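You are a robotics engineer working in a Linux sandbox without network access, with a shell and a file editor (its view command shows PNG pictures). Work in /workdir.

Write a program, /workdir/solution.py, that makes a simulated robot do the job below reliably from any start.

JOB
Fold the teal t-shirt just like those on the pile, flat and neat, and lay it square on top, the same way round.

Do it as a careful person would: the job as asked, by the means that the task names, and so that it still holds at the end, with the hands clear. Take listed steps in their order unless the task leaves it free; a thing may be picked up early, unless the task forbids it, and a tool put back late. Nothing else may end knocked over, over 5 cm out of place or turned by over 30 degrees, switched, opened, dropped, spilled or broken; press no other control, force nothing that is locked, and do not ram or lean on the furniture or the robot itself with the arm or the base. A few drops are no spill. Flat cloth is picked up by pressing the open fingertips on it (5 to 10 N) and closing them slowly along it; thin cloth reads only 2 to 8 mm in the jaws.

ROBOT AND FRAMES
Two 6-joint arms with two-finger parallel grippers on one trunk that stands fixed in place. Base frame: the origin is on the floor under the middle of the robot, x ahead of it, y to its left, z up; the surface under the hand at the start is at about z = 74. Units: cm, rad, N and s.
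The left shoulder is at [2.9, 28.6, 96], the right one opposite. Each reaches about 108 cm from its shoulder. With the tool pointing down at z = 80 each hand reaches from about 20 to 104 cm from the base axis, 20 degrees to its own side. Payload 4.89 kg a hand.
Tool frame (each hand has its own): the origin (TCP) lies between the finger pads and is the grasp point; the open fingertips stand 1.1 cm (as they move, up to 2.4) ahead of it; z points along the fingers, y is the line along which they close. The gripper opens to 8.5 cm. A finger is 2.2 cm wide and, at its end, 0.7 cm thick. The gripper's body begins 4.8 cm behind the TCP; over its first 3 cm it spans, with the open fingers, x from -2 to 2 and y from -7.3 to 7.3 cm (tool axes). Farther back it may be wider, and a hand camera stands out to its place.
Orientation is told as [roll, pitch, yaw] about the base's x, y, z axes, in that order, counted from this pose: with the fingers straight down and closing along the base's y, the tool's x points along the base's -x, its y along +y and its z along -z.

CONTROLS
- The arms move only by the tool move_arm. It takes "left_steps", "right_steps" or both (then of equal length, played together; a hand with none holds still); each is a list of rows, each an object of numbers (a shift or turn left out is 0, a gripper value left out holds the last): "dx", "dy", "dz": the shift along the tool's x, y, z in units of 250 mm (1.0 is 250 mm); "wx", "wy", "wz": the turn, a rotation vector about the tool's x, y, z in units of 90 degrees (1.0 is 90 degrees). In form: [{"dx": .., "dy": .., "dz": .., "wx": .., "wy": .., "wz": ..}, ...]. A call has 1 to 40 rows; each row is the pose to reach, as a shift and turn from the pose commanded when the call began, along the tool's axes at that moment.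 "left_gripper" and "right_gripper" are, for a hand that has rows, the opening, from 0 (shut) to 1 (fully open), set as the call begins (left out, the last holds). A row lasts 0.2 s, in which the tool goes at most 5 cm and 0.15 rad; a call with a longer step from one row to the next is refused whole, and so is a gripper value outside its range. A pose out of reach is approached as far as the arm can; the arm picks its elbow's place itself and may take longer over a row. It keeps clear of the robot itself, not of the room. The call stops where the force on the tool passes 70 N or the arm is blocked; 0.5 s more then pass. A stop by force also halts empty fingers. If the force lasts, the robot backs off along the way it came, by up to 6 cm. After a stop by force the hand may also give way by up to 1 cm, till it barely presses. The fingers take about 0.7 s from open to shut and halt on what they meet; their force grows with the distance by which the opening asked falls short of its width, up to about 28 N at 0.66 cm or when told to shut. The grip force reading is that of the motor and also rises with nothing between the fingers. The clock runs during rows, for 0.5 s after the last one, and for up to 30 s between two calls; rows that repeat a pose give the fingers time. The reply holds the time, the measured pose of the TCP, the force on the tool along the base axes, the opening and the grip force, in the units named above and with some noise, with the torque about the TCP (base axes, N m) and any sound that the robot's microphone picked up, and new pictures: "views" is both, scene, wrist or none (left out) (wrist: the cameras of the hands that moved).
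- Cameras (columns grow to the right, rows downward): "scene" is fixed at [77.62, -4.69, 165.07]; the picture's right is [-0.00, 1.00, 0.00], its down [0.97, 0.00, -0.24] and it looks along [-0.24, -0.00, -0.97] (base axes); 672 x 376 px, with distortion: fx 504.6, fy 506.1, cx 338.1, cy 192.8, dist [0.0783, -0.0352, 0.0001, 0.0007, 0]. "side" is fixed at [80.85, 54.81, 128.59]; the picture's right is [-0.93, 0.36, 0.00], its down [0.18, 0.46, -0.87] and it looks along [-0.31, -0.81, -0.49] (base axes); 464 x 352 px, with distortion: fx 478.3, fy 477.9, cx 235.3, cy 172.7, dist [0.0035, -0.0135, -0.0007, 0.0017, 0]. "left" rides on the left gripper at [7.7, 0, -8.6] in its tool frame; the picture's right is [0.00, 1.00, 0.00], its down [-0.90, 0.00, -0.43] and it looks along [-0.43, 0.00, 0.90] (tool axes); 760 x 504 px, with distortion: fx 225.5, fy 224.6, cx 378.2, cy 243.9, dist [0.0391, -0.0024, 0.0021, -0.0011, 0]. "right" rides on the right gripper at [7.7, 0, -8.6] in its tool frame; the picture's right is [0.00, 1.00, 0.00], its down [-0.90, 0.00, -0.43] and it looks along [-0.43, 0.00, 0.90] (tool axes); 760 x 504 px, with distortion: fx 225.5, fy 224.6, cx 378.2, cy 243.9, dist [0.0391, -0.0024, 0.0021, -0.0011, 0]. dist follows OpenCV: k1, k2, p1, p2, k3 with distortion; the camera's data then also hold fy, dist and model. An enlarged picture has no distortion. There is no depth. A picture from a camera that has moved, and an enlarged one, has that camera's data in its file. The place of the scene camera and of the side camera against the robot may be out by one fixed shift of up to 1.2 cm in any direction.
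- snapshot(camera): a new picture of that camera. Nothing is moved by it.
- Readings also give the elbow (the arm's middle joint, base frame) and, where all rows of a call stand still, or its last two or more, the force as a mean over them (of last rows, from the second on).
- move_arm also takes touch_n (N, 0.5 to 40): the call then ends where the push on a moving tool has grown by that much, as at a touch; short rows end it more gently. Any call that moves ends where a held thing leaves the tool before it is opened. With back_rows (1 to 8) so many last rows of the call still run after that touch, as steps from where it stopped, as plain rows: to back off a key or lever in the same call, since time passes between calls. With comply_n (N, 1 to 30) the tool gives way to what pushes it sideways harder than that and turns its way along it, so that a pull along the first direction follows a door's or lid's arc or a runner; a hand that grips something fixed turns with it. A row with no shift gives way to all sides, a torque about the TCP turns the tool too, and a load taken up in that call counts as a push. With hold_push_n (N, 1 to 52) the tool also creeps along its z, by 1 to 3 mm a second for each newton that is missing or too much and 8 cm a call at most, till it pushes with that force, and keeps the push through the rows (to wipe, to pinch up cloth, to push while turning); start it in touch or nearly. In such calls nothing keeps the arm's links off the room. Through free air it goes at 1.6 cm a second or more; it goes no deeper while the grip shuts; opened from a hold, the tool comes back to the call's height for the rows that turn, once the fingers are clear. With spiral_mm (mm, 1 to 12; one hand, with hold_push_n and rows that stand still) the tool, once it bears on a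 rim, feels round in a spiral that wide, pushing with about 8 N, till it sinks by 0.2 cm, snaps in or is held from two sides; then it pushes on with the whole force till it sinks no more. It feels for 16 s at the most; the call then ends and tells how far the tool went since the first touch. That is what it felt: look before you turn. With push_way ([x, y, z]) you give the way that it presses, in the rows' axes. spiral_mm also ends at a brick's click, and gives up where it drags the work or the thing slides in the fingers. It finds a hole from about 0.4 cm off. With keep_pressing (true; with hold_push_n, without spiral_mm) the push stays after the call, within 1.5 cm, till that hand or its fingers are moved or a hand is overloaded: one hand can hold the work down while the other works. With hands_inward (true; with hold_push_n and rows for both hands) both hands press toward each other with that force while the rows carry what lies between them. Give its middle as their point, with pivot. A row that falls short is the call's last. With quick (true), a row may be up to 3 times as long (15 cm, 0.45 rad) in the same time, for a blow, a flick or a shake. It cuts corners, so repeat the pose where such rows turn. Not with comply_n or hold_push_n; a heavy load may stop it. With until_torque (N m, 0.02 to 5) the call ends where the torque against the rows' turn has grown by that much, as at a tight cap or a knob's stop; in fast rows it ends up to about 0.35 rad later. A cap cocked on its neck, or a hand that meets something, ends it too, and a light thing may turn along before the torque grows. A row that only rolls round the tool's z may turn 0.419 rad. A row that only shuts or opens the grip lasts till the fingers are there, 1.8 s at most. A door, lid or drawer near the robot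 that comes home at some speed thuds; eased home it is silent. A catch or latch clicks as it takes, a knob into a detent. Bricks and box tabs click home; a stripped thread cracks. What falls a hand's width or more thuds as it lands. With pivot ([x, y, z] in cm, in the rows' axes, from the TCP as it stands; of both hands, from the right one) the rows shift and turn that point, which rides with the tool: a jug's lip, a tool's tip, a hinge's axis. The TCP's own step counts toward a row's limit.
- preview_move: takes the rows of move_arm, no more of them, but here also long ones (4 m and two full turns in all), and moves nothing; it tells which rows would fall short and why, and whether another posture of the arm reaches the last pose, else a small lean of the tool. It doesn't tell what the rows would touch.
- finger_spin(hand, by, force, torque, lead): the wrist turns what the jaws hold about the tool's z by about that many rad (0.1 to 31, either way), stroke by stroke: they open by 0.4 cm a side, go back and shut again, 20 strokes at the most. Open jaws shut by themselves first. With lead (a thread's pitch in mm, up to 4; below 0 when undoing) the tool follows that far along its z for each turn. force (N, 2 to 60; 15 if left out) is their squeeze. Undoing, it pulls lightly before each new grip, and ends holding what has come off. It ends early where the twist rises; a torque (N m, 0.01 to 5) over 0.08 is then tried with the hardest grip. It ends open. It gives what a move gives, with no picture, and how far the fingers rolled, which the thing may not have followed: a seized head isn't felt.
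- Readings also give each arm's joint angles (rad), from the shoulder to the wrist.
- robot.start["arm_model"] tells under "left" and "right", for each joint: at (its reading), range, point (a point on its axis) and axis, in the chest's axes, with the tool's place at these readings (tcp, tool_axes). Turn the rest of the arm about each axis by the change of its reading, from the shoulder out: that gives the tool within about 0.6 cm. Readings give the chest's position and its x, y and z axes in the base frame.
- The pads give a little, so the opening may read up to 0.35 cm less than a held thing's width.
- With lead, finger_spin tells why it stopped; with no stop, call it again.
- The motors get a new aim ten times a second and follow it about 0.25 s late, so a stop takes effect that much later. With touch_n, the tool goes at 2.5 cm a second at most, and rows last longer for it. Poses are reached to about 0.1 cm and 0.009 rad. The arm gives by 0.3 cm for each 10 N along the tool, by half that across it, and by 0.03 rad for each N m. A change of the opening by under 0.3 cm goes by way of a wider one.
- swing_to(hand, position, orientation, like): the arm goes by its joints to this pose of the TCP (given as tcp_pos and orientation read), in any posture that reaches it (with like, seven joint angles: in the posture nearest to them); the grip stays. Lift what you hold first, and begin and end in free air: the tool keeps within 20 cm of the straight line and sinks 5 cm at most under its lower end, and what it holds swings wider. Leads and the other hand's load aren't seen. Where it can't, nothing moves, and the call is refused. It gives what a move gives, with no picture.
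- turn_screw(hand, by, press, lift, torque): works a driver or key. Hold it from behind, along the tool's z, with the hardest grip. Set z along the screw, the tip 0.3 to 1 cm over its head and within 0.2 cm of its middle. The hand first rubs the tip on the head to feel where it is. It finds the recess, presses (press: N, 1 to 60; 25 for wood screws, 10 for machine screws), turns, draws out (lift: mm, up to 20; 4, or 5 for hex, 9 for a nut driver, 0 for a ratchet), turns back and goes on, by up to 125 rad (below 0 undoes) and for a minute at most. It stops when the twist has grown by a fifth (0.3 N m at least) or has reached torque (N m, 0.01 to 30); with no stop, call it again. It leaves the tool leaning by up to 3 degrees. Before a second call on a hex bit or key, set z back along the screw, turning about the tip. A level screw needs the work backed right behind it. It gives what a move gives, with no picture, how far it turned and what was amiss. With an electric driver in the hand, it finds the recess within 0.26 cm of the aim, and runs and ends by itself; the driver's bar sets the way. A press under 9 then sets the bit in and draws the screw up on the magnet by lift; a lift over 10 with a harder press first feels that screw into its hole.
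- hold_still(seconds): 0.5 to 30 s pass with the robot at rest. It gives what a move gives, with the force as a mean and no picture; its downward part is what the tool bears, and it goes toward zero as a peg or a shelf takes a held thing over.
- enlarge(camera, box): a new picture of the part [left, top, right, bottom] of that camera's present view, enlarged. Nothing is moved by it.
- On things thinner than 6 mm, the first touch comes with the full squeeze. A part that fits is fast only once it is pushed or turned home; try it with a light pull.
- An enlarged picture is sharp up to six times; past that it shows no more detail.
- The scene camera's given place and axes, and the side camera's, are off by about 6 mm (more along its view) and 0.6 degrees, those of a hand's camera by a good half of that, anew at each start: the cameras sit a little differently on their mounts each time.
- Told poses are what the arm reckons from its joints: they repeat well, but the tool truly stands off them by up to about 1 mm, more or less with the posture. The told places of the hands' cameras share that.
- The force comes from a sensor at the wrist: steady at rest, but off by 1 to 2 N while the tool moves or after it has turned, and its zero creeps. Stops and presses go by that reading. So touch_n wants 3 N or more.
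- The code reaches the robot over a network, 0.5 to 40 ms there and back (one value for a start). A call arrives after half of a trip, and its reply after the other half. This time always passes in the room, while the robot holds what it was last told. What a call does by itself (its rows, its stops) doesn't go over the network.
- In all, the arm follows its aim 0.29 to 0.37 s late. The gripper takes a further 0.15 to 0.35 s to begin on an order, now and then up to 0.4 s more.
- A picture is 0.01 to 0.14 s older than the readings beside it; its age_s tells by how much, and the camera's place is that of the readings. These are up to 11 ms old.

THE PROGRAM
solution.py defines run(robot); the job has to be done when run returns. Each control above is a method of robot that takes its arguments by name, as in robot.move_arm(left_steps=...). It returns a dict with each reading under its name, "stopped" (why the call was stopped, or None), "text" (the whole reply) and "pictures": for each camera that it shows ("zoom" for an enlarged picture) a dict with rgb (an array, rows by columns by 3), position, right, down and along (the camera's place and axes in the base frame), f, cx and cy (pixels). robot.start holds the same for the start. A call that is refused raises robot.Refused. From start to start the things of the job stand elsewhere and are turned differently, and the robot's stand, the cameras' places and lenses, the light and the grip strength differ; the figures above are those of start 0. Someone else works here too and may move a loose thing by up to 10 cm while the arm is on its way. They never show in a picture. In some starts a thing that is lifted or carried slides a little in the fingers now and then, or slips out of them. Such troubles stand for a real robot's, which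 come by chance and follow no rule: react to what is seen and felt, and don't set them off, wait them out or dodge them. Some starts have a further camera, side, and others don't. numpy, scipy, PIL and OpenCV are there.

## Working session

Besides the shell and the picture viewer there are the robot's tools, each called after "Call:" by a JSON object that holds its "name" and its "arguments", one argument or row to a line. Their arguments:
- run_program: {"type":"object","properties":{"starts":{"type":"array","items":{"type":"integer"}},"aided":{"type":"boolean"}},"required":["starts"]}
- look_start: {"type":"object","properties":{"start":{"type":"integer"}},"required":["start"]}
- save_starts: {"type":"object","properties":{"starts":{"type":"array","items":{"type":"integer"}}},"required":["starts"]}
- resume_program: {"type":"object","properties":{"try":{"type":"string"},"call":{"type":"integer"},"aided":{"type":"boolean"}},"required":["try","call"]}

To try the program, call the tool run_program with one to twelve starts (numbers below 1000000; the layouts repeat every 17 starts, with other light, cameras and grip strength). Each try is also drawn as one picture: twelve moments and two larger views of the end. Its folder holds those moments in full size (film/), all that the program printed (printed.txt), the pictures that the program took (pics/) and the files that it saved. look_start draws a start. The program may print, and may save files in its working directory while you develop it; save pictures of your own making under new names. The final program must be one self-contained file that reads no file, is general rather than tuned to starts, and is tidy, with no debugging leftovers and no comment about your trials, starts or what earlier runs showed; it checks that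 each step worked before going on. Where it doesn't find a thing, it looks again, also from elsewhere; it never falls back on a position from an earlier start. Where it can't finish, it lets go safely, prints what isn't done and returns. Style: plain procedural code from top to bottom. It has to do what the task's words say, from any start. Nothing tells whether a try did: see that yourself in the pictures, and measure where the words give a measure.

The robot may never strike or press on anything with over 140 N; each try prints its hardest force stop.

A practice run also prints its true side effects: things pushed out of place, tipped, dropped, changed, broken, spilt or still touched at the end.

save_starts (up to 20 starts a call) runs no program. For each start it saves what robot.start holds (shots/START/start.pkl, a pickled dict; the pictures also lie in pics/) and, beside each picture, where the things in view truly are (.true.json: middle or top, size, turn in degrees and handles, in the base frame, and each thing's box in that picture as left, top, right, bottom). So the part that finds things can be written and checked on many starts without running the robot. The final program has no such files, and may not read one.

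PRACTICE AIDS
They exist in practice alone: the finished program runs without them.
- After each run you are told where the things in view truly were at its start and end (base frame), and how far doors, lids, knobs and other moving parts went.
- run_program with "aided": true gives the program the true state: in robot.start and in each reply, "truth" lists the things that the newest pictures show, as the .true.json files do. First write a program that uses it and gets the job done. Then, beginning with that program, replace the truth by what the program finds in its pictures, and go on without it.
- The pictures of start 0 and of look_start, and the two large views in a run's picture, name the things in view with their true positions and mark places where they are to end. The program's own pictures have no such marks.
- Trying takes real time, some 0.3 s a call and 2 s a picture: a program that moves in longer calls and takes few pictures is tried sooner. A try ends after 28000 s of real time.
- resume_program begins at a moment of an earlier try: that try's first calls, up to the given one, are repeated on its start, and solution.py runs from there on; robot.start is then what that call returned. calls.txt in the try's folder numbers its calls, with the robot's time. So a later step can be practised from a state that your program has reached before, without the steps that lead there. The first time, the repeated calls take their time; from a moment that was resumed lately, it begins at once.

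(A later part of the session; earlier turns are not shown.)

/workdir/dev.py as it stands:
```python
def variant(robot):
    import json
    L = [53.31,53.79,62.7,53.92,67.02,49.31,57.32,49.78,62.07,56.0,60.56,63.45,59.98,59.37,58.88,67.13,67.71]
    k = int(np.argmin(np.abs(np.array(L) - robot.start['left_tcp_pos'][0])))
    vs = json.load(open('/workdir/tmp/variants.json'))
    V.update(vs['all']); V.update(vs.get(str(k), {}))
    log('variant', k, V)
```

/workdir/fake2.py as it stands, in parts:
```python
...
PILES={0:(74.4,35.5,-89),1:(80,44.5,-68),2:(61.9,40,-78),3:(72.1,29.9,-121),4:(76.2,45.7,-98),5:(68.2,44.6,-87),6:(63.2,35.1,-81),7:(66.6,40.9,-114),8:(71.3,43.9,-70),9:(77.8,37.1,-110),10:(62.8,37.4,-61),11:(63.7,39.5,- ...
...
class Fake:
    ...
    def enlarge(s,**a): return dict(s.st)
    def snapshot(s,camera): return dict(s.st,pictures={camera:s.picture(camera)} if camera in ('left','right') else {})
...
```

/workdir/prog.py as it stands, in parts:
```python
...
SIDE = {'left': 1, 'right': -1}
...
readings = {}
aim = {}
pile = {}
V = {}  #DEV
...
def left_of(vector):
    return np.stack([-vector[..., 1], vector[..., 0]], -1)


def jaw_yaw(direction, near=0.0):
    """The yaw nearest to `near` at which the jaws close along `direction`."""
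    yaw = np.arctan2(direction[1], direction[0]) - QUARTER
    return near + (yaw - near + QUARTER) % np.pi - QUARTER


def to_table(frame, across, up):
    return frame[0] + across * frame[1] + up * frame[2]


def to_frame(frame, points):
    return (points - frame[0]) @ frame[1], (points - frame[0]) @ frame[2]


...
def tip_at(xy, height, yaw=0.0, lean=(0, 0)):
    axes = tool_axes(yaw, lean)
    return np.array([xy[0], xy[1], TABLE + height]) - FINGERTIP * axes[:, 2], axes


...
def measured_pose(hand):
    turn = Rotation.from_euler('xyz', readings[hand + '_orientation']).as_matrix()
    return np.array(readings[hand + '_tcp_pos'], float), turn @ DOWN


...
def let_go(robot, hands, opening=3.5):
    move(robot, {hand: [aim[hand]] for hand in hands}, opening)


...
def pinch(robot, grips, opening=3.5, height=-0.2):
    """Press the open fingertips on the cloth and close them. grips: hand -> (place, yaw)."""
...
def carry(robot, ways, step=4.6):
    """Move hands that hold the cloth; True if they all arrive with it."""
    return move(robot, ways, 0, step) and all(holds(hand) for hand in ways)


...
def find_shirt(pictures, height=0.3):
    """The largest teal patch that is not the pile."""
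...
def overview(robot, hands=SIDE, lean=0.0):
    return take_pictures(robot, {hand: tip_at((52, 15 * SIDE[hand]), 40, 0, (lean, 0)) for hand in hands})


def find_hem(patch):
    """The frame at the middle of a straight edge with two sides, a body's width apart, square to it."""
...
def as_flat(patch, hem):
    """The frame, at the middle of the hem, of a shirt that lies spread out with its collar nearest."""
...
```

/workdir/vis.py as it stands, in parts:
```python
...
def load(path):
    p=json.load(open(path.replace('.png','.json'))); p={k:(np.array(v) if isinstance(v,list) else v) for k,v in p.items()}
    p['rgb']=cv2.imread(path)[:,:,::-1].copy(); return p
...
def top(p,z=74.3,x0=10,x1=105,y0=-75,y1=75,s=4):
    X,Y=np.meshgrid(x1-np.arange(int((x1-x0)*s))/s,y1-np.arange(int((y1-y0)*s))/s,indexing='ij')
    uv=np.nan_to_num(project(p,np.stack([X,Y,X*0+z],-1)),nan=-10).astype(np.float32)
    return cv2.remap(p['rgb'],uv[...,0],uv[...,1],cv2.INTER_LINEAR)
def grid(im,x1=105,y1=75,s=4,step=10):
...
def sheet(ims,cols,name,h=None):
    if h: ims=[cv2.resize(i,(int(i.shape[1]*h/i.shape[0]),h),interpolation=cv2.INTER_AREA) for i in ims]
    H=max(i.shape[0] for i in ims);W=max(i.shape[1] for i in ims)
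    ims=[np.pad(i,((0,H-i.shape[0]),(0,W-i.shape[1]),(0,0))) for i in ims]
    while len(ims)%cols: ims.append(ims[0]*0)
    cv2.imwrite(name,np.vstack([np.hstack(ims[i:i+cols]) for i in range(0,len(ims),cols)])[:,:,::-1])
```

```bash
cd /workdir; cat runs/011_start5/log.txt | cut -c1-260; cat vis.py last.py story.py
```

```text
variant 0 {'tol': 6, 'film': 1, 'rounds': 1}
t=63.0  ('l', [51.28, 14.96, 116.36], [-3.8, -3.9, 2.3], 3.51, 0.1) ('r', [51.32, -14.96, 116.24], [1.5, -3.1, -0.2], 3.48, 0.0)
LOOK 63.0 [[[51.0, 0.3, 74.6], [[72.3, 15.5, 74.9], [72.3, -13.3, 74.5], [45.6, -16.5, 74.1], [41.1, 18.8, 74.1]], [31.6, -0.5, 74.2], 77.7, [[36.0, 17.3, 76.6], [36.6, -15.0, 74.3], [72.6, -14.8, 75.1], [72.6, 16.2, 74.3]]]] []
t=66.0  ('l', [70.43, 51.16, 107.45], [-3.6, -4.3, 1.6], 3.51, 0.1)
LOOK 66.0 [[[51.0, 0.3, 74.6], [[72.3, 15.5, 74.9], [72.3, -13.3, 74.5], [45.6, -16.5, 74.1], [41.1, 18.8, 74.1]], [31.6, -0.5, 74.2], 77.7, [[36.0, 17.3, 76.6], [36.6, -15.0, 74.3], [72.6, -14.8, 75.1], [72.6, 16.2, 74.3]]]] [([68.2, 44.6, 77.1], -87.0), ([69
t=67.7  ('l', [70.51, 37.15, 107.42], [-3.5, -4.8, 1.0], 3.51, 0.1)
LOOK 67.7 [[[51.0, 0.3, 74.6], [[72.3, 15.5, 74.9], [72.3, -13.3, 74.5], [45.6, -16.5, 74.1], [41.1, 18.8, 74.1]], [31.6, -0.5, 74.2], 77.7, [[36.0, 17.3, 76.6], [36.6, -15.0, 74.3], [72.6, -14.8, 75.1], [72.6, 16.2, 74.3]]]] [([68.2, 44.6, 77.1], -87.0), ([69
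PILE [67.72, 45.18] -86.9 17.77 21.1 4.26 [-0.16, -4.36]
t=70.2  ('l', [52.01, 14.97, 116.44], [-3.5, -3.0, 1.5], 3.51, 0.1) ('r', [52.02, -14.99, 116.35], [1.6, -3.1, 0.4], 3.48, 0.0)
LOOK 70.2 [[[51.0, 0.3, 74.6], [[72.3, 15.5, 74.9], [72.3, -13.3, 74.5], [45.6, -16.5, 74.1], [41.1, 18.8, 74.1]], [31.6, -0.5, 74.2], 77.7, [[36.0, 17.3, 76.6], [36.6, -15.0, 74.3], [72.6, -14.8, 75.1], [72.6, 16.2, 74.3]]]] []
hem 0.52 [73.0, -0.27] [-1.0, 0.03] 1308.34
flat 42.33 15.58 1.0 [15.97, 15.82, 15.72, 15.63] [15.63, 15.72, 15.57, 15.63] [18.64, 16.37] 1308.34 0.0
PINCH ('left', [39.4, 17.5], -0.02) ('right', [70.9, 14.7], -0.02)
t=74.2  ('l', [39.38, 17.45, 76.51], [-4.2, -4.5, 10.7], 4.08, 1.5) ('r', [70.76, 14.77, 76.39], [1.9, -2.5, 5.5], 4.05, 0.7)
t=76.1  ('l', [39.46, 17.33, 76.67], [-2.3, -6.6, 13.0], 0.51, 23.3) ('r', [70.83, 14.77, 76.56], [2.0, -4.1, 7.9], 0.24, 22.8)
t=78.8  ('l', [38.95, 0.1, 77.35], [-2.6, -5.3, 2.3], 0.49, 22.8) ('r', [70.41, 1.35, 77.31], [1.6, -2.0, 0.5], 0.24, 22.8)
t=80.2  ('l', [38.94, 0.11, 77.34], [-2.3, -5.7, 1.7], 2.97, 0.0) ('r', [70.41, 1.36, 77.31], [1.3, -1.5, 0.8], 3.05, 0.0)
t=83.4  ('l', [52.0, 15.0, 116.44], [-3.9, -4.5, 1.6], 3.56, 0.1) ('r', [52.03, -15.0, 116.38], [1.8, -3.0, 0.5], 3.51, 0.1)
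LOOK 83.4 [[[51.5, -1.9, 74.7], [[72.2, 0.1, 76.2], [73.0, -11.7, 74.4], [46.7, -16.0, 74.1], [40.9, 1.6, 77.2]], [32.1, -0.3, 74.2], 77.7, [[32.5, 8.8, 75.0], [37.6, -14.7, 74.3], [73.7, -12.9, 75.1], [73.1, 8.7, 74.4]]]] []
follow [0.67, 1.78, 0.9] 0.17
side [7.06, 7.1, 7.14, 7.25, 7.47, 7.52, 7.56, 7.6, 7.64, 7.93, 7.98, 8.02, 7.98, 7.86, 8.14, 8.19, 8.42, 8.52]
PINCH ('right', [42.0, -14.8], 0.02) ('left', [71.5, -12.5], 0.02)
t=87.2  ('r', [42.02, -14.74, 76.41], [2.5, -3.4, 6.6], 4.08, 0.7) ('l', [71.52, -12.52, 76.53], [-4.2, -4.0, 8.2], 4.13, 0.5)
t=89.6  ('r', [42.05, -14.65, 76.59], [2.0, -1.4, 11.1], 0.49, 22.4) ('l', [71.55, -12.43, 76.72], [-4.2, -2.1, 10.5], 0.32, 22.3)
t=91.9  ('r', [41.65, 0.06, 77.33], [2.6, -4.4, 1.8], 0.49, 22.7) ('l', [71.24, -1.01, 77.43], [-4.5, -3.0, 1.5], 0.32, 22.8)
t=93.4  ('r', [41.67, 0.06, 77.45], [3.0, -4.2, 3.4], 3.05, 0.1) ('l', [71.24, -1.03, 77.42], [-5.0, -2.2, 3.5], 3.0, 0.1)
t=96.5  ('l', [52.07, 15.01, 116.42], [-4.1, -4.5, 0.8], 3.48, 0.1) ('r', [52.05, -14.99, 116.41], [1.5, -2.7, 0.1], 3.51, 0.0)
LOOK 96.5 [[[51.6, 0.7, 74.9], [[72.1, 0.9, 75.5], [73.4, -2.6, 76.1], [45.0, -3.6, 75.0], [41.4, 1.7, 76.5]], [32.4, 0.1, 74.2], 78.2, [[32.9, 9.2, 74.8], [31.2, -5.2, 74.2], [74.0, -5.5, 74.7], [73.2, 8.2, 74.4]]]] []
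follow [0.28, -0.61, -0.49] 0.18
side [7.15, 7.41, 7.67, 7.68, 7.93, 7.94, 7.95, 7.96, 7.72, 7.72, 7.72, 7.49, 7.47, 7.25, 7.26, 7.27, 7.27, 7.28]
PINCH ('left', [72.8, 5.5], -1.57) ('right', [72.7, -3.8], 1.57)
t=100.7  ('l', [72.96, 5.94, 76.64], [0.5, 14.0, 6.1], 4.0, 0.7) ('r', [72.8, -4.1, 76.55], [-1.4, -13.4, 6.6], 4.08, 1.2)
t=106.5  ('l', [72.96, 5.92, 76.77], [-0.9, 14.0, 8.4], 0.35, 22.7) ('r', [72.75, -4.06, 76.72], [-2.3, -14.2, 9.7], 0.76, 8.9)
t=112.0  ('l', [33.47, 5.99, 78.48], [0.3, 15.7, 1.6], 0.35, 22.7) ('r', [33.38, -3.92, 78.41], [0.6, -17.6, -0.5], 0.68, 7.6)
t=113.5  ('l', [33.46, 5.98, 78.43], [-0.3, 15.9, 1.3], 3.05, 0.0) ('r', [33.36, -3.91, 78.36], [1.6, -16.8, -0.8], 3.0, 0.1)
t=117.2  ('l', [52.02, 14.93, 116.4], [-3.9, -4.5, 1.1], 3.56, 0.0) ('r', [52.06, -14.99, 116.33], [2.4, -3.3, 0.4], 3.48, 0.0)
LOOK 117.2 [[[42.7, 1.0, 75.5], [[32.5, 1.1, 74.2], [30.2, -2.4, 74.6], [45.0, -3.7, 74.9], [41.5, 2.0, 76.4]], [32.9, 0.4, 74.2], 78.7, [[31.5, -4.8, 74.2], [51.7, -6.6, 75.6], [52.7, 7.9, 75.5], [32.1, 8.9, 76.9]]]] []
packet 21.98 [7.77, 7.95, 8.18, 8.5, 8.73, 8.72] [7.69, 7.5, 7.26, 7.27, 7.27, 7.28] 16.45
t=120.3  ('l', [70.73, 52.23, 107.44], [-3.8, -3.7, 1.5], 3.56, 0.0)
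LOOK 120.3 [[[42.7, 1.0, 75.5], [[32.5, 1.1, 74.2], [30.2, -2.4, 74.6], [45.0, -3.7, 74.9], [41.5, 2.0, 76.4]], [32.9, 0.4, 74.2], 78.7, [[31.5, -4.8, 74.2], [51.7, -6.6, 75.6], [52.7, 7.9, 75.5], [32.1, 8.9, 76.9]]]] [([68.2, 44.6, 77.1], -87.0), ([69.3, 45.2
t=122.0  ('l', [70.75, 38.17, 107.41], [-3.7, -3.8, 1.3], 3.56, 0.2)
LOOK 122.0 [[[42.7, 1.0, 75.5], [[32.5, 1.1, 74.2], [30.2, -2.4, 74.6], [45.0, -3.7, 74.9], [41.5, 2.0, 76.4]], [32.9, 0.4, 74.2], 78.7, [[31.5, -4.8, 74.2], [51.7, -6.6, 75.6], [52.7, 7.9, 75.5], [32.1, 8.9, 76.9]]]] [([68.2, 44.6, 77.1], -87.0), ([69.3, 45.2
PILE [67.71, 45.21] -86.91 17.82 21.1 4.23 [-0.2, -4.35]
t=125.1  ('r', [45.05, -18.01, 106.38], [2.0, -2.4, 0.6], 3.48, 0.0) ('l', [52.27, 1.42, 101.41], [-1.4, -1.1, 0.9], 3.56, 0.1)
t=127.2  ('l', [54.77, 1.47, 86.71], [-2.2, 1.6, 0.1], 4.43, 0.1)
t=129.5  ('l', [49.33, 1.46, 77.69], [-1.2, 1.7, -0.5], 4.43, 0.0)
t=136.4  ('l', [50.46, 1.47, 76.75], [-3.0, 1.0, 2.6], 0.84, 11.4)
t=139.3  ('l', [37.26, 1.54, 104.63], [-0.6, 0.8, -0.2], 0.81, 10.3)
t=144.4  ('l', [77.56, 45.81, 103.32], [0.1, -1.0, 1.0], 0.81, 9.3)
t=148.0  ('l', [57.04, 44.63, 81.61], [1.6, -1.3, 1.7], 0.81, 9.8)
t=149.5  ('l', [57.05, 44.63, 81.51], [0.4, -1.8, 1.5], 3.0, 0.1)
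t=151.2  ('l', [54.02, 44.43, 90.57], [0.2, -1.0, 0.5], 3.0, 0.0)
t=155.1  ('l', [70.73, 45.18, 110.43], [-3.7, -3.9, 0.8], 3.48, 0.1)
LOOK 155.1 [[[68.2, 44.9, 80.3], [[74.0, 45.4, 79.6], [75.3, 41.8, 78.9], [80.4, 38.5, 77.6], [68.5, 44.6, 79.1]], [76.9, 45.2, 78.3], 84.2, [[56.2, 50.7, 79.7], [59.5, 40.1, 79.7], [81.3, 39.1, 79.5], [74.9, 53.0, 80.1]]]] [([68.2, 44.6, 77.1], -87.0), ([69.3
import numpy as np, cv2, json, pickle
def load(path):
    p=json.load(open(path.replace('.png','.json'))); p={k:(np.array(v) if isinstance(v,list) else v) for k,v in p.items()}
    p['rgb']=cv2.imread(path)[:,:,::-1].copy(); return p
def project(p,P):
    d=np.asarray(P,float)-p['position']
    z=d@p['along']; zz=np.where(z>1e-3,z,np.nan)
    x=d@p['right']/zz; y=d@p['down']/zz
    k1,k2,p1,p2,k3=p.get('dist',np.zeros(5))
    r2=x*x+y*y; g=1+k1*r2+k2*r2*r2+k3*r2**3
    g=np.where(r2<(5 if p['f']<300 else 1.2),g,np.nan)
    u=x*g+2*p1*x*y+p2*(r2+2*x*x); v=y*g+p1*(r2+2*y*y)+2*p2*x*y
    return np.stack([u*p['f']+p['cx'],v*p.get('fy',p['f'])+p['cy']],-1)
def top(p,z=74.3,x0=10,x1=105,y0=-75,y1=75,s=4):
    X,Y=np.meshgrid(x1-np.arange(int((x1-x0)*s))/s,y1-np.arange(int((y1-y0)*s))/s,indexing='ij')
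    uv=np.nan_to_num(project(p,np.stack([X,Y,X*0+z],-1)),nan=-10).astype(np.float32)
    return cv2.remap(p['rgb'],uv[...,0],uv[...,1],cv2.INTER_LINEAR)
def grid(im,x1=105,y1=75,s=4,step=10):
    im=np.ascontiguousarray(im)
    for x in range(0,120,step):
        r=int((x1-x)*s); 
        if 0<=r<im.shape[0]: im[r,::4]=255; cv2.putText(im,str(x),(0,r),0,0.35,(255,0,0))
    for y in range(-80,90,step):
        c=int((y1-y)*s)
        if 0<=c<im.shape[1]: im[::4,c]=255; cv2.putText(im,str(y),(c,10),0,0.35,(255,0,0))
    return im
def sheet(ims,cols,name,h=None):
    if h: ims=[cv2.resize(i,(int(i.shape[1]*h/i.shape[0]),h),interpolation=cv2.INTER_AREA) for i in ims]
    H=max(i.shape[0] for i in ims);W=max(i.shape[1] for i in ims)
    ims=[np.pad(i,((0,H-i.shape[0]),(0,W-i.shape[1]),(0,0))) for i in ims]
    while len(ims)%cols: ims.append(ims[0]*0)
    cv2.imwrite(name,np.vstack([np.hstack(ims[i:i+cols]) for i in range(0,len(ims),cols)])[:,:,::-1])
import cv2,glob,sys,numpy as np
from vis import *
ims=[]
for r in sys.argv[1].split(','):
    d=glob.glob(f'runs/{r}*')[0]+'/'
    fs=sorted(f for k in (sys.argv[2].split(',') if len(sys.argv)>2 else ('zoom','scene')) for f in glob.glob(d+f'pics/*{k}.png') if '/000_' not in f)
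    for f in fs:
        im=cv2.imread(f)[:,:,::-1].copy(); cv2.putText(im,f[5:].replace('pics/',''),(10,30),0,0.8,(255,0,0),2); ims.append(im)
sheet(ims,min(len(ims),3 if len(ims)<7 else 4),'tmp/a.png',h=340 if len(ims)<7 else 260)
import sys,glob,os
from vis import *
def merged(d,n,kw):
    fs=[f'{d}/pics/{n}_{h}.png' for h in ('left','right')]
    ps=[load(f) for f in fs if os.path.exists(f)]
    ps=[p for p in ps if p['position'][2]>105 and abs(p['position'][1])<20] or ps
    ims=[top(p,**kw) for p in ps]
    if len(ims)==1: return ims[0]
    a,b=ims; da=a.astype(int).sum(2)<170
    a=a.copy(); a[da]=b[da]; return a
def looks(d):
    out=[]
    for n in sorted({os.path.basename(f)[:3] for f in glob.glob(d+'/pics/*_left.png')+glob.glob(d+'/pics/*_right.png')})[1:]:
        for h in ('left','right'):
            f=f'{d}/pics/{n}_{h}.png'
            if os.path.exists(f):
                p=load(f)
                if p['position'][2]>108 and abs(abs(p['position'][1])-15)<1.5 and p['position'][0]>33 and abs(p['right'][1])>0.99: out.append(n); break
    return out
if __name__=='__main__':
    run=sys.argv[1]; rows=[]; sc=float(sys.argv[3]) if len(sys.argv)>3 else 4
    sl=eval('slice('+sys.argv[4]+')') if len(sys.argv)>4 else slice(None)
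    for s in sys.argv[2].split(','):
        d=f'runs/{run}_start{s}'; ims=[]
        for n in looks(d)[sl]:
            im=grid(merged(d,n,dict(x0=18,x1=80,y0=-31,y1=31,s=sc)),80,31,sc); cv2.putText(im,f'{s}:{n}',(20,30),0,0.6,(0,0,0),2); ims.append(im)
        rows.append(ims)
    m=max(map(len,rows)); k=max(1,int(1900/(62*sc))//m)
    sheet([r[i] if i<len(r) else rows[0][0]*0 for r in rows for i in range(m)],m*k,'tmp/a.png')
```

View /workdir/runs/011_start5/film.png

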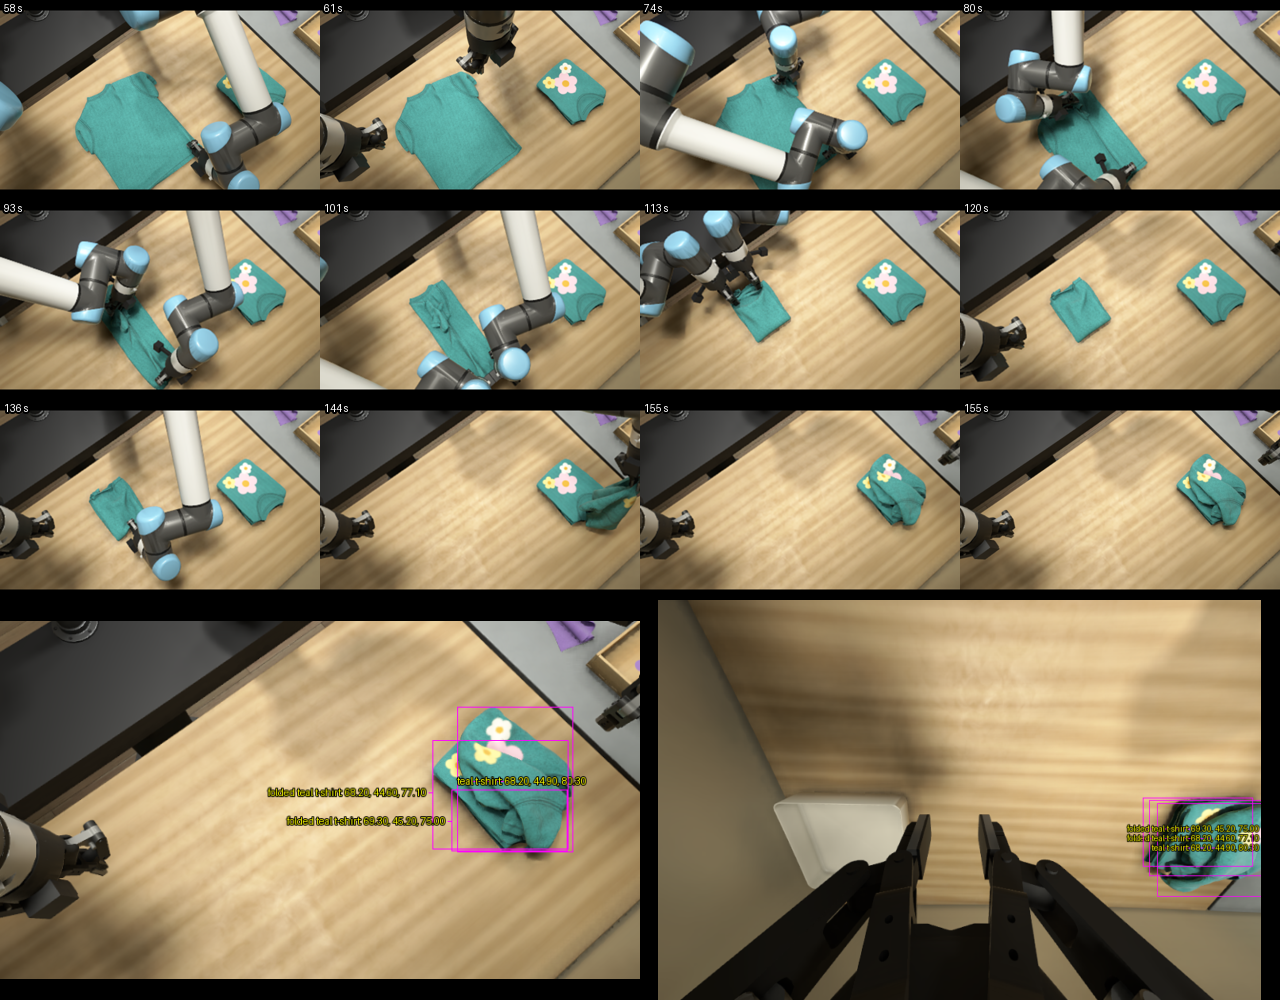

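```bash
cd /workdir; python3 - <<'E'
from vis import *
ims=[cv2.imread('runs/011_start5/pics/'+n+'.png')[:,:,::-1] for n in ('074_scene','075_right','081_zoom','061_zoom')]
ims[0]=cv2.resize(ims[0][80:330,420:672],None,fx=2.5,fy=2.5)
sheet(ims,2,'tmp/a.png',h=520)
E
ls runs/011_start5/film; cat kin.py
```

```text
00_58s.png
01_61s.png
02_74s.png
03_80s.png
04_93s.png
05_101s.png
06_113s.png
07_120s.png
08_136s.png
09_144s.png
10_155s.png
11_155s.png
import numpy as np, pickle
from scipy.spatial.transform import Rotation as Rot
from scipy.optimize import least_squares
AM=pickle.load(open('/workdir/shots/0/start.pkl','rb'))['arm_model']
J=[0,1,3,4,5,6]
DOWN=np.diag([-1.,1,-1])
def ori(yaw=0,pitch=0,roll=0): return Rot.from_euler('xyz',[roll,pitch,yaw]).as_matrix()@DOWN
def fk(h,q):
    m=AM[h]; R=np.eye(3); t=np.zeros(3); pts=[]
    for j,a in zip(J,q):
        p=np.array(m['point'][j]); pts.append(R@p+t+[0,0,96])
        r=Rot.from_rotvec(np.array(m['axis'][j])*(a-m['at'][j])).as_matrix()
        t=t+R@(p-r@p); R=R@r
    return R@np.array(m['tcp'])+t+[0,0,96], R@np.array(m['tool_axes']).T, pts
def ik(h,p,R,q0=None):
    m=AM[h]
    if q0 is None: q0=np.array(m['at'])[J]
    rg=np.array(m['range'])[J]
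    def f(q):
        a,b,_=fk(h,q); return np.r_[a-p,30*Rot.from_matrix(b.T@R).as_rotvec()]
    s=least_squares(f,np.clip(q0,rg[:,0]+1e-3,rg[:,1]-1e-3),bounds=(rg[:,0],rg[:,1]),max_nfev=40)
    return s.x,np.linalg.norm(s.fun)
def follow(h,poses,q=None,n=6,show=True):
    if q is None: q=np.array(AM[h]['at'])[J]
    for p,R in poses:
        p=np.array(p,float); a,b,_=fk(h,q); w=Rot.from_matrix(b.T@R).as_rotvec(); worst=0
        for t in np.arange(1,n+1)/n:
            q,e=ik(h,a+(p-a)*t,b@Rot.from_rotvec(w*t).as_matrix(),q); worst=max(worst,e)
        pts=fk(h,q)[2]
        if show: print(h,p,'q',q.round(2),'err %.1f worst %.1f'%(e,worst),'elbow',pts[2].round(),'w1',pts[3].round(),'w2',pts[4].round())
    return q
def frame(z,x):
    z=np.array(z,float);z/=np.linalg.norm(z);x=np.array(x,float);x-=z*(x@z);x/=np.linalg.norm(x)
    return np.stack([x,np.cross(z,x),z],1)
```

View /workdir/tmp/a.png

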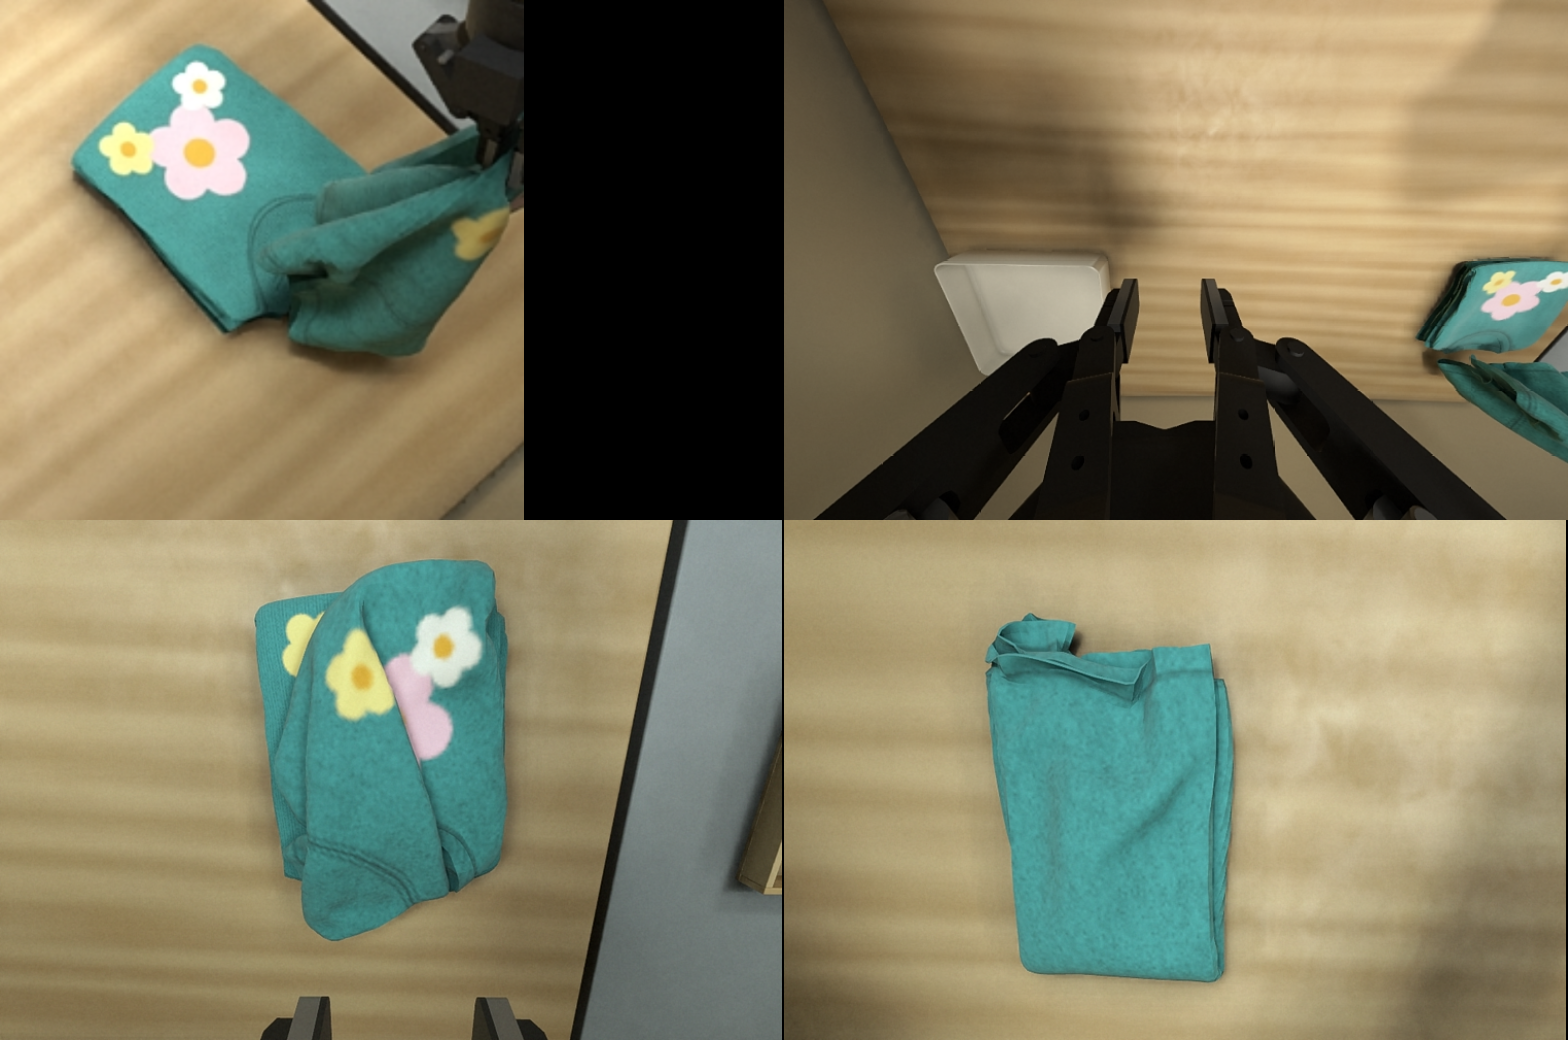

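```bash
cd /workdir; cat > tmp/reach2.py <<'E'
import sys; sys.path.insert(0,'/workdir')
import numpy as np, kin
from scipy.spatial.transform import Rotation as Rot
from fake2 import PILES
print(kin.AM['right'])
B=np.array([6,-42.])
for k,(x,y,a) in PILES.items():
    a=np.radians(a+90); u=np.array([np.cos(a),np.sin(a)]); e=np.array([-u[1],u[0]]); c=np.array([x,y])
    print(k, round(np.degrees(a)), 'far-right %.0f  near-left %.0f  near-right %.0f'%tuple(np.linalg.norm(c+p*u+q*e-B) for p,q in ((11.4,-8),(-10,9.4),(-10,-8))), 'bearing %.0f'%np.degrees(np.arctan2(*(c+11.4*u-8*e-B)[::-1])))
E
python3 tmp/reach2.py 2>&1 | tail -20; sed -n 40,80p fake2.py
```

```text
{'at': [-0.0377, 0.09739, 0.0, 1.80467, 1.90014, 1.5701, -0.0384], 'range': [[-2.96706, 2.96706], [-1.65806, 1.95477], [0.0, 0.0], [0.03491, 2.86234], [-1.15192, 4.76475], [-2.96706, 2.96706], [-3.05433, 3.05433]], 'point': [[6.0, -42.0, 0.0], [6.52, -28.21, 0.0], [6.52, -28.21, 0.0], [10.15, -41.46, 42.3], [47.2, -42.85, 29.55], [47.68, -30.16, 29.55], [57.65, -30.53, 19.53]], 'axis': [[0.0, 0.0, 1.0], [0.0377, 0.9993, 0.0], [0.0, 0.0, 0.0], [0.0377, 0.9993, 0.0], [-0.0377, -0.9993, 0.0], [-0.9993, 0.0377, 0.0018], [-0.0018, 0.0007, -1.0]], 'slides': [False, False, False, False, False, False, False], 'tcp': [57.63, -30.52, 5.33], 'tool_axes': [[-1.0, -0.0008, 0.0018], [-0.0008, 1.0, 0.0007], [-0.0018, 0.0007, -1.0]]}
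0 1 far-right 106  near-left 104  near-right 91 bearing 41
1 22 far-right 121  near-left 110  near-right 101 bearing 44
2 12 far-right 103  near-left 99  near-right 86 bearing 48
3 -31 far-right 93  near-left 106  near-right 88 bearing 40
4 -8 far-right 112  near-left 116  near-right 100 bearing 44
5 3 far-right 108  near-left 109  near-right 94 bearing 47
6 9 far-right 99  near-left 96  near-right 83 bearing 46
7 -24 far-right 98  near-left 110  near-right 93 bearing 46
8 20 far-right 114  near-left 105  near-right 95 bearing 46
9 -20 far-right 105  near-left 112  near-right 96 bearing 40
10 29 far-right 105  near-left 94  near-right 85 bearing 48
11 23 far-right 106  near-left 97  near-right 87 bearing 48
12 17 far-right 102  near-left 93  near-right 83 bearing 40
13 -15 far-right 91  near-left 100  near-right 83 bearing 46
14 0 far-right 105  near-left 110  near-right 94 bearing 53
15 -10 far-right 101  near-left 110  near-right 94 bearing 53
16 23 far-right 115  near-left 106  near-right 96 bearing 46
            assert len(rows)<=40
            p0=np.array(s.st[h+'_tcp_pos']); R0=Rot.from_euler('xyz',s.st[h+'_orientation']).as_matrix()@kin.DOWN
            pp,RR=p0,R0; worst=0
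            if a.get('touch_n') and abs(rows[-1]['dz'])<0.01: rows=rows[:1]; s.stop=True
            for r in rows:
                p=p0+R0@np.array([r['dx'],r['dy'],r['dz']])*25; R=R0@Rot.from_rotvec(np.array([r['wx'],r['wy'],r['wz']])*np.pi/2).as_matrix()
                assert np.linalg.norm(p-pp)<5.01 and Rot.from_matrix(RR.T@R).magnitude()<0.151
                pp,RR=p,R; s.q[h],e=kin.ik(h,p,R,s.q[h]); worst=max(worst,e)
            if worst>0.2: print('call',s.n,'stage',s.stage,h,'short by %.1f'%worst,p.round(),s.q[h].round(2))
            s.st[h+'_tcp_pos']=list(p.round(2).tolist()); s.st[h+'_orientation']=list(Rot.from_matrix(R@kin.DOWN).as_euler('xyz')); n=len(rows)
            s.st[h+'_contact_force']=[0,0,7]
            if h+'_gripper' in a:
                g=a[h+'_gripper']; closed|=g==0 and s.st[h+'_opening']>1
                s.st[h+'_opening']=max(0.3,g*8.5); s.st[h+'_finger_force']=20*(g==0)
        s.stage+=closed
        s.st['clock']+=n*0.2+0.5+1.0*closed; s.st['stopped']='touch' if a.get('touch_n') else None; s.st['text']=''
        s.st['pictures']={h:s.picture(h) for h in ('left','right') if a.get(h+'_steps')} if a.get('views') else {}
        return dict(s.st)
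    def enlarge(s,**a): return dict(s.st)
    def snapshot(s,camera): return dict(s.st,pictures={camera:s.picture(camera)} if camera in ('left','right') else {})
if __name__=='__main__':
    import importlib, solution
    os.chdir('/workdir/tmp'); open('log.txt','w')
    for n in map(int,sys.argv[1].split(',')):
        importlib.reload(solution); f=Fake(n,{3:-5,12:-5}.get(n,0)); solution.run(f); print(n,f.n,'calls')
```

```bash
cd /workdir; ls runs | tr '\n' ' '; for r in runs/007* runs/008* runs/009* runs/010*; do echo == $r; grep -h -o "LOOK.*" $r/log.txt 2>/dev/null| cut -c1-230; ls $r/pics | grep -v json | tr '\n' ' '; done
```

```text
002_start0 003_start0 003_start1 003_start2 003_start3 004_start0 004_start1 004_start2 004_start3 004_start4 004_start5 004_start6 004_start7 005_start0 005_start1 005_start10 005_start11 005_start2 005_start3 005_start4 005_start5 005_start6 005_start7 005_start8 005_start9 006_start0 006_start1 006_start10 006_start11 006_start12 006_start2 006_start3 006_start4 006_start5 006_start6 006_start7 006_start9 007_start5 008_start5 009_start5 010_start5 011_start5 == runs/007_start5
031_left.png 031_right.png 031_scene.png 037_left.png 037_right.png 037_scene.png 041_left.png 041_right.png 043_zoom.png == runs/008_start5
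032_left.png 032_right.png 032_scene.png 038_left.png 038_right.png 038_scene.png 042_left.png 042_right.png 044_zoom.png == runs/009_start5
032_left.png 032_right.png 032_scene.png 038_left.png 038_right.png 038_scene.png 042_left.png 042_right.png 044_zoom.png == runs/010_start5
032_left.png 032_right.png 032_scene.png 038_left.png 038_right.png 038_scene.png 042_left.png 042_right.png 044_zoom.png 050_left.png 050_right.png 050_scene.png 054_left.png 054_right.png 055_zoom.png 
```

```bash
cd /workdir; python3 last.py 007,008,009,010 zoom; for r in runs/007* runs/008* runs/009* runs/010*; do echo == $r; cut -c1-250 $r/printed.txt | tail -8; done; python3 - <<'E'
from vis import *
ims=[]
for n in ('037','045','052','060'):
    p=load(f'runs/011_start5/pics/{n}_left.png'); ims.append(grid(top(p,74.6,25,80,-25,25,9),80,25,9))
sheet(ims,4,'tmp/b.png')
E
```

```text
== runs/007_start5
variant {'id': 'a', 'a': 15, 'hook': 7}
== runs/008_start5
variant {'a': 12, 'hook': 5}
== runs/009_start5
variant {'id': 'b', 'a': 13}
== runs/010_start5
variant {'id': 'c', 'ab': [[13, 0.7], [14, 0.7]]}
```

View /workdir/tmp/a.png

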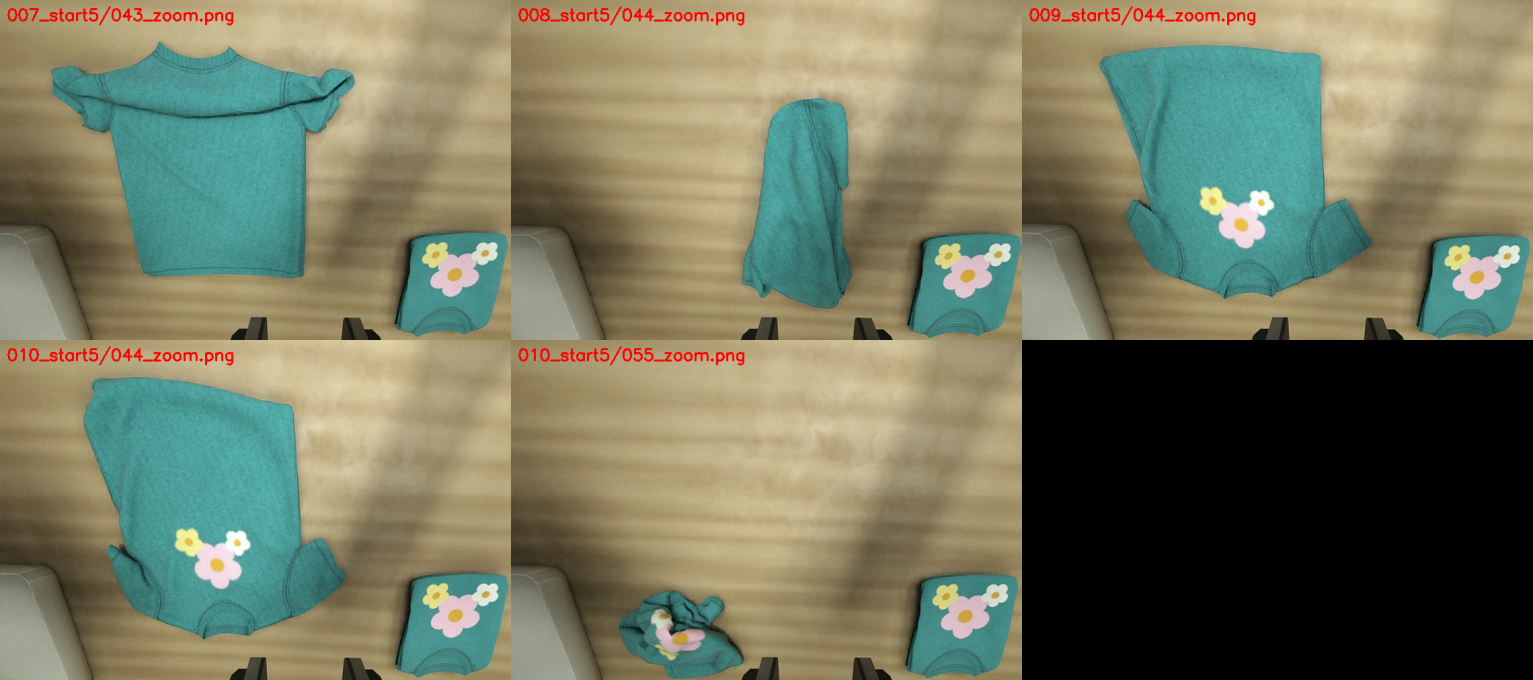

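View /workdir/tmp/b.png

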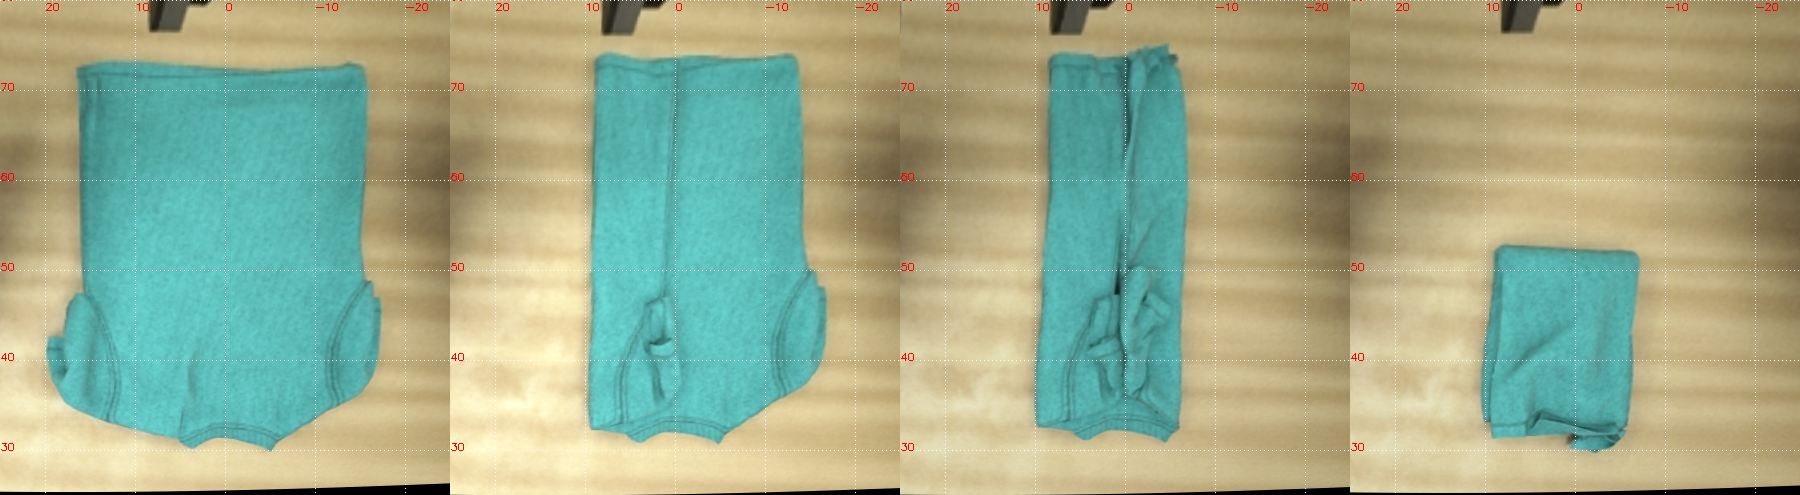

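```bash
cd /workdir; cat dev.py; cp prog.py old/prog_011.py; cat > exp.py <<'E'


def setpile(c=(68.2, 44.6), yaw=-87):
    u = np.array([np.cos(np.radians(yaw + 90)), np.sin(np.radians(yaw + 90))]); c = np.array(c)
    pile.update(frame=(c, left_of(u), u), width=18.9, length=22.9, height=4.2, flowers=c - 4.4 * u)


def see(robot):
    shirt = find_shirt(overview(robot)); hem = find_hem(shirt)
    frame = hem and as_flat(shirt, hem)
    if not frame and hem: frame = hem[0], -left_of(hem[2]), hem[2]
    return shirt, frame


def untuck2(robot, shirt, frame, H=7, sweep=6, inset=1.0, op=3.5, first=1.0, push=0):
    across, up = to_frame(frame, shirt['outline'])
    spots = {}
    for hand, side in SIDE.items():
        band = abs(up - V.get('level', 31)) < 1
        spots[hand] = side * ((side * across)[band].max() - inset), V.get('level', 31)
    if not pinch(robot, {h: (to_table(frame, *s), jaw_yaw(frame[1])) for h, s in spots.items()}, op): return
    way = [(first, H), (first + 0.4 * sweep, 0.45 * H), (first + sweep, 1.3)] + ([(first + sweep, 0.5), (first + sweep - push, 0.5)] if push else [])
    carry(robot, {h: [tip_at(to_table(frame, s[0] - SIDE[h] * i, s[1]), z, jaw_yaw(frame[1])) for i, z in way] for h, s in spots.items()}, 2.5)
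    if V.get('film'): robot.snapshot(camera='scene')
    let_go(robot, SIDE)


def exp1(robot):
    shirt, frame = see(robot)
    untuck2(robot, shirt, frame, **V.get('u', {}))
    shirt, frame = see(robot)
    robot.enlarge(camera='left', box=[120, 0, 560, 290])


_run = run


def run(robot):
    readings.update(robot.start)
    for hand in SIDE:
        aim[hand] = measured_pose(hand)
    variant(robot)
    if not V.get('exp'): return _run(robot)
    setpile(*V.get('pile', ()))
    globals()[V['exp']](robot)
E
echo '{"all":{"exp":"exp1","film":1,"u":{"H":7,"sweep":6}}}' > tmp/variants.json; cat prog.py dev.py exp.py > solution.py
```

```text
def variant(robot):
    import json
    L = [53.31,53.79,62.7,53.92,67.02,49.31,57.32,49.78,62.07,56.0,60.56,63.45,59.98,59.37,58.88,67.13,67.71]
    k = int(np.argmin(np.abs(np.array(L) - robot.start['left_tcp_pos'][0])))
    vs = json.load(open('/workdir/tmp/variants.json'))
    V.update(vs['all']); V.update(vs.get(str(k), {}))
    log('variant', k, V)
```

Call:
{"name": "resume_program", "arguments": {
  "try": "006_start5",
  "call": 23,
  "aided": true
}}

```text
start 5: the program ran to its end; ended at 74 s after 8 calls; force stops 0; side effects: none; picture: runs/012_start5/film.png
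truly, at the start (base frame, cm): teal t-shirt middle [69.3, 5.8, 76.2], its own corners (two of the hem, then the upper outer ends) [[74.4, 6.5, 74.5], [72.6, 5.6, 74.2], [65.5, 11.5, 74.1], [77.7, -2.0, 74.1]], the middle of its top edge [64.5, 1.4, 74.2], 23% lying open; folded teal t-shirt middle [68.2, 44.6, 77.1], turned -87.0 degrees; folded teal t-shirt middle [69.3, 45.2, 75.0], turned -89.0 degrees
truly, at the end (base frame, cm): teal t-shirt middle [50.9, 0.5, 74.6], its own corners (two of the hem, then the upper outer ends) [[72.2, 15.3, 75.0], [72.2, -13.2, 74.5], [45.3, -12.0, 77.0], [41.5, 13.6, 75.6]], the middle of its top edge [31.6, -0.3, 74.2], 84% lying open
```

```bash
cd /workdir; python3 last.py 012 zoom,scene; cut -c1-250 runs/012_start5/log.txt
```

```text
variant 0 {'exp': 'exp1', 'film': 1, 'u': {'H': 7, 'sweep': 6}}
t=62.6  ('l', [52.04, 15.04, 116.39], [-4.3, -4.6, 1.5], 3.51, 0.0) ('r', [52.07, -14.97, 116.41], [1.3, -3.3, 0.0], 3.48, 0.1)
LOOK 62.6 [[[51.0, 0.3, 74.6], [[72.3, 15.5, 74.9], [72.3, -13.3, 74.5], [45.6, -16.5, 74.1], [41.1, 18.8, 74.1]], [31.6, -0.5, 74.2], 77.7, [[36.0, 17.3, 76.6], [36.6, -15.0, 74.3], [72.6, -14.8, 75.1], [72.6, 16.2, 74.3]]]] []
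hem 0.58 [73.0, -0.25] [-1.0, 0.03] 1308.28
flat 42.33 15.79 1.0 [16.15, 15.8, 15.7, 15.59] [15.65, 15.75, 15.61, 15.55] [18.6, 16.47] 1308.28 0.0
PINCH ('left', [42.5, 18.4], -0.03) ('right', [41.6, -16.3], -0.03)
t=66.0  ('l', [42.52, 18.32, 76.69], [-4.9, -5.6, 14.1], 3.65, 2.1) ('r', [41.53, -16.2, 76.56], [0.6, -2.4, 10.0], 3.59, 0.9)
t=67.5  ('l', [42.54, 18.28, 76.85], [-3.5, -6.1, 19.2], 0.24, 22.8) ('r', [41.57, -16.15, 76.69], [1.1, -1.7, 15.3], 0.24, 22.6)
t=69.6  ('l', [42.29, 11.33, 77.7], [-3.4, -3.5, 1.8], 0.16, 22.5) ('r', [41.7, -9.26, 77.76], [1.9, -3.0, 0.5], 0.24, 23.0)
t=71.3  ('l', [42.29, 11.33, 77.7], [-3.6, -2.9, 1.8], 3.48, 0.0) ('r', [41.69, -9.26, 77.76], [2.2, -2.7, 0.8], 3.51, 0.1)
t=74.1  ('l', [52.0, 15.05, 116.35], [-3.3, -4.1, 1.1], 3.48, 0.0) ('r', [52.03, -15.02, 116.35], [1.8, -3.0, 0.5], 3.51, 0.0)
LOOK 74.1 [[[50.9, 0.5, 74.6], [[72.2, 15.3, 75.0], [72.2, -13.2, 74.5], [45.3, -12.0, 77.0], [41.5, 13.6, 75.6]], [31.6, -0.3, 74.2], 77.6, [[34.8, 16.4, 75.4], [34.7, -11.3, 74.8], [72.5, -14.6, 75.2], [72.5, 16.1, 74.4]]]] []
hem 0.42 [72.87, -0.15] [-1.0, 0.01] 1258.5
flat 42.06 15.71 1.0 [15.84, 15.77, 15.95, 15.88] [15.6, 15.72, 15.55, 15.36] [17.08, 13.54] 1258.5 0.0
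```

View /workdir/tmp/a.png

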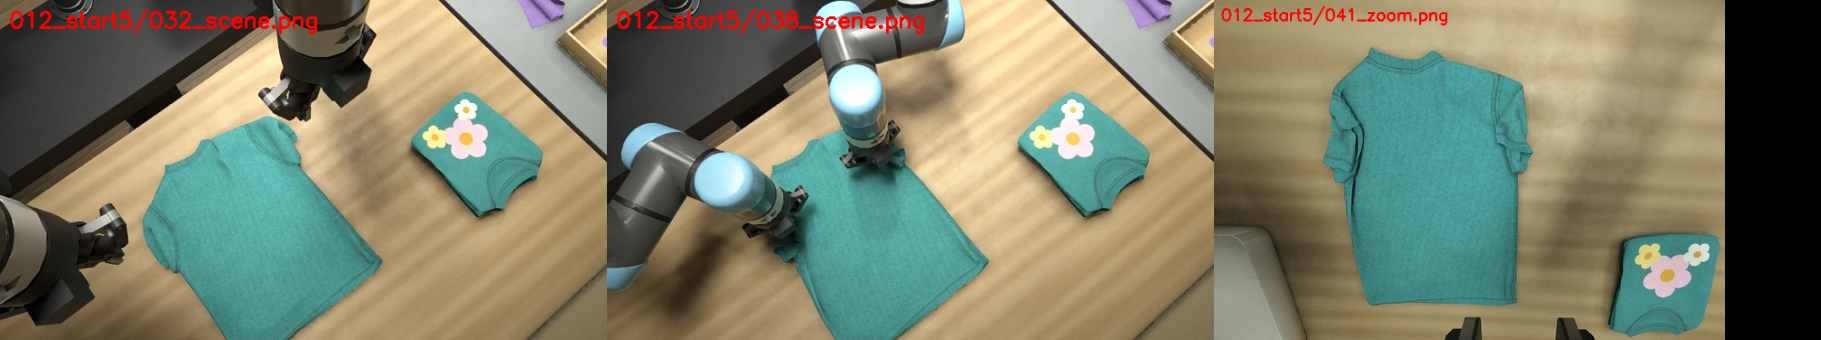

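```bash
cd /workdir; python3 - <<'E'
from vis import *
a=cv2.imread('runs/012_start5/pics/041_zoom.png')[:,:,::-1]; b=cv2.imread('runs/011_start5/pics/038_zoom.png')[:,:,::-1]
print(a.shape)
h,w=a.shape[:2]
sheet([cv2.resize(i[int(.08*h):int(.65*h),int(.15*w):int(.7*w)],None,fx=2,fy=2,interpolation=cv2.INTER_CUBIC) for i in (b,a)],2,'tmp/a.png')
E
```

```text
(505, 760, 3)
```

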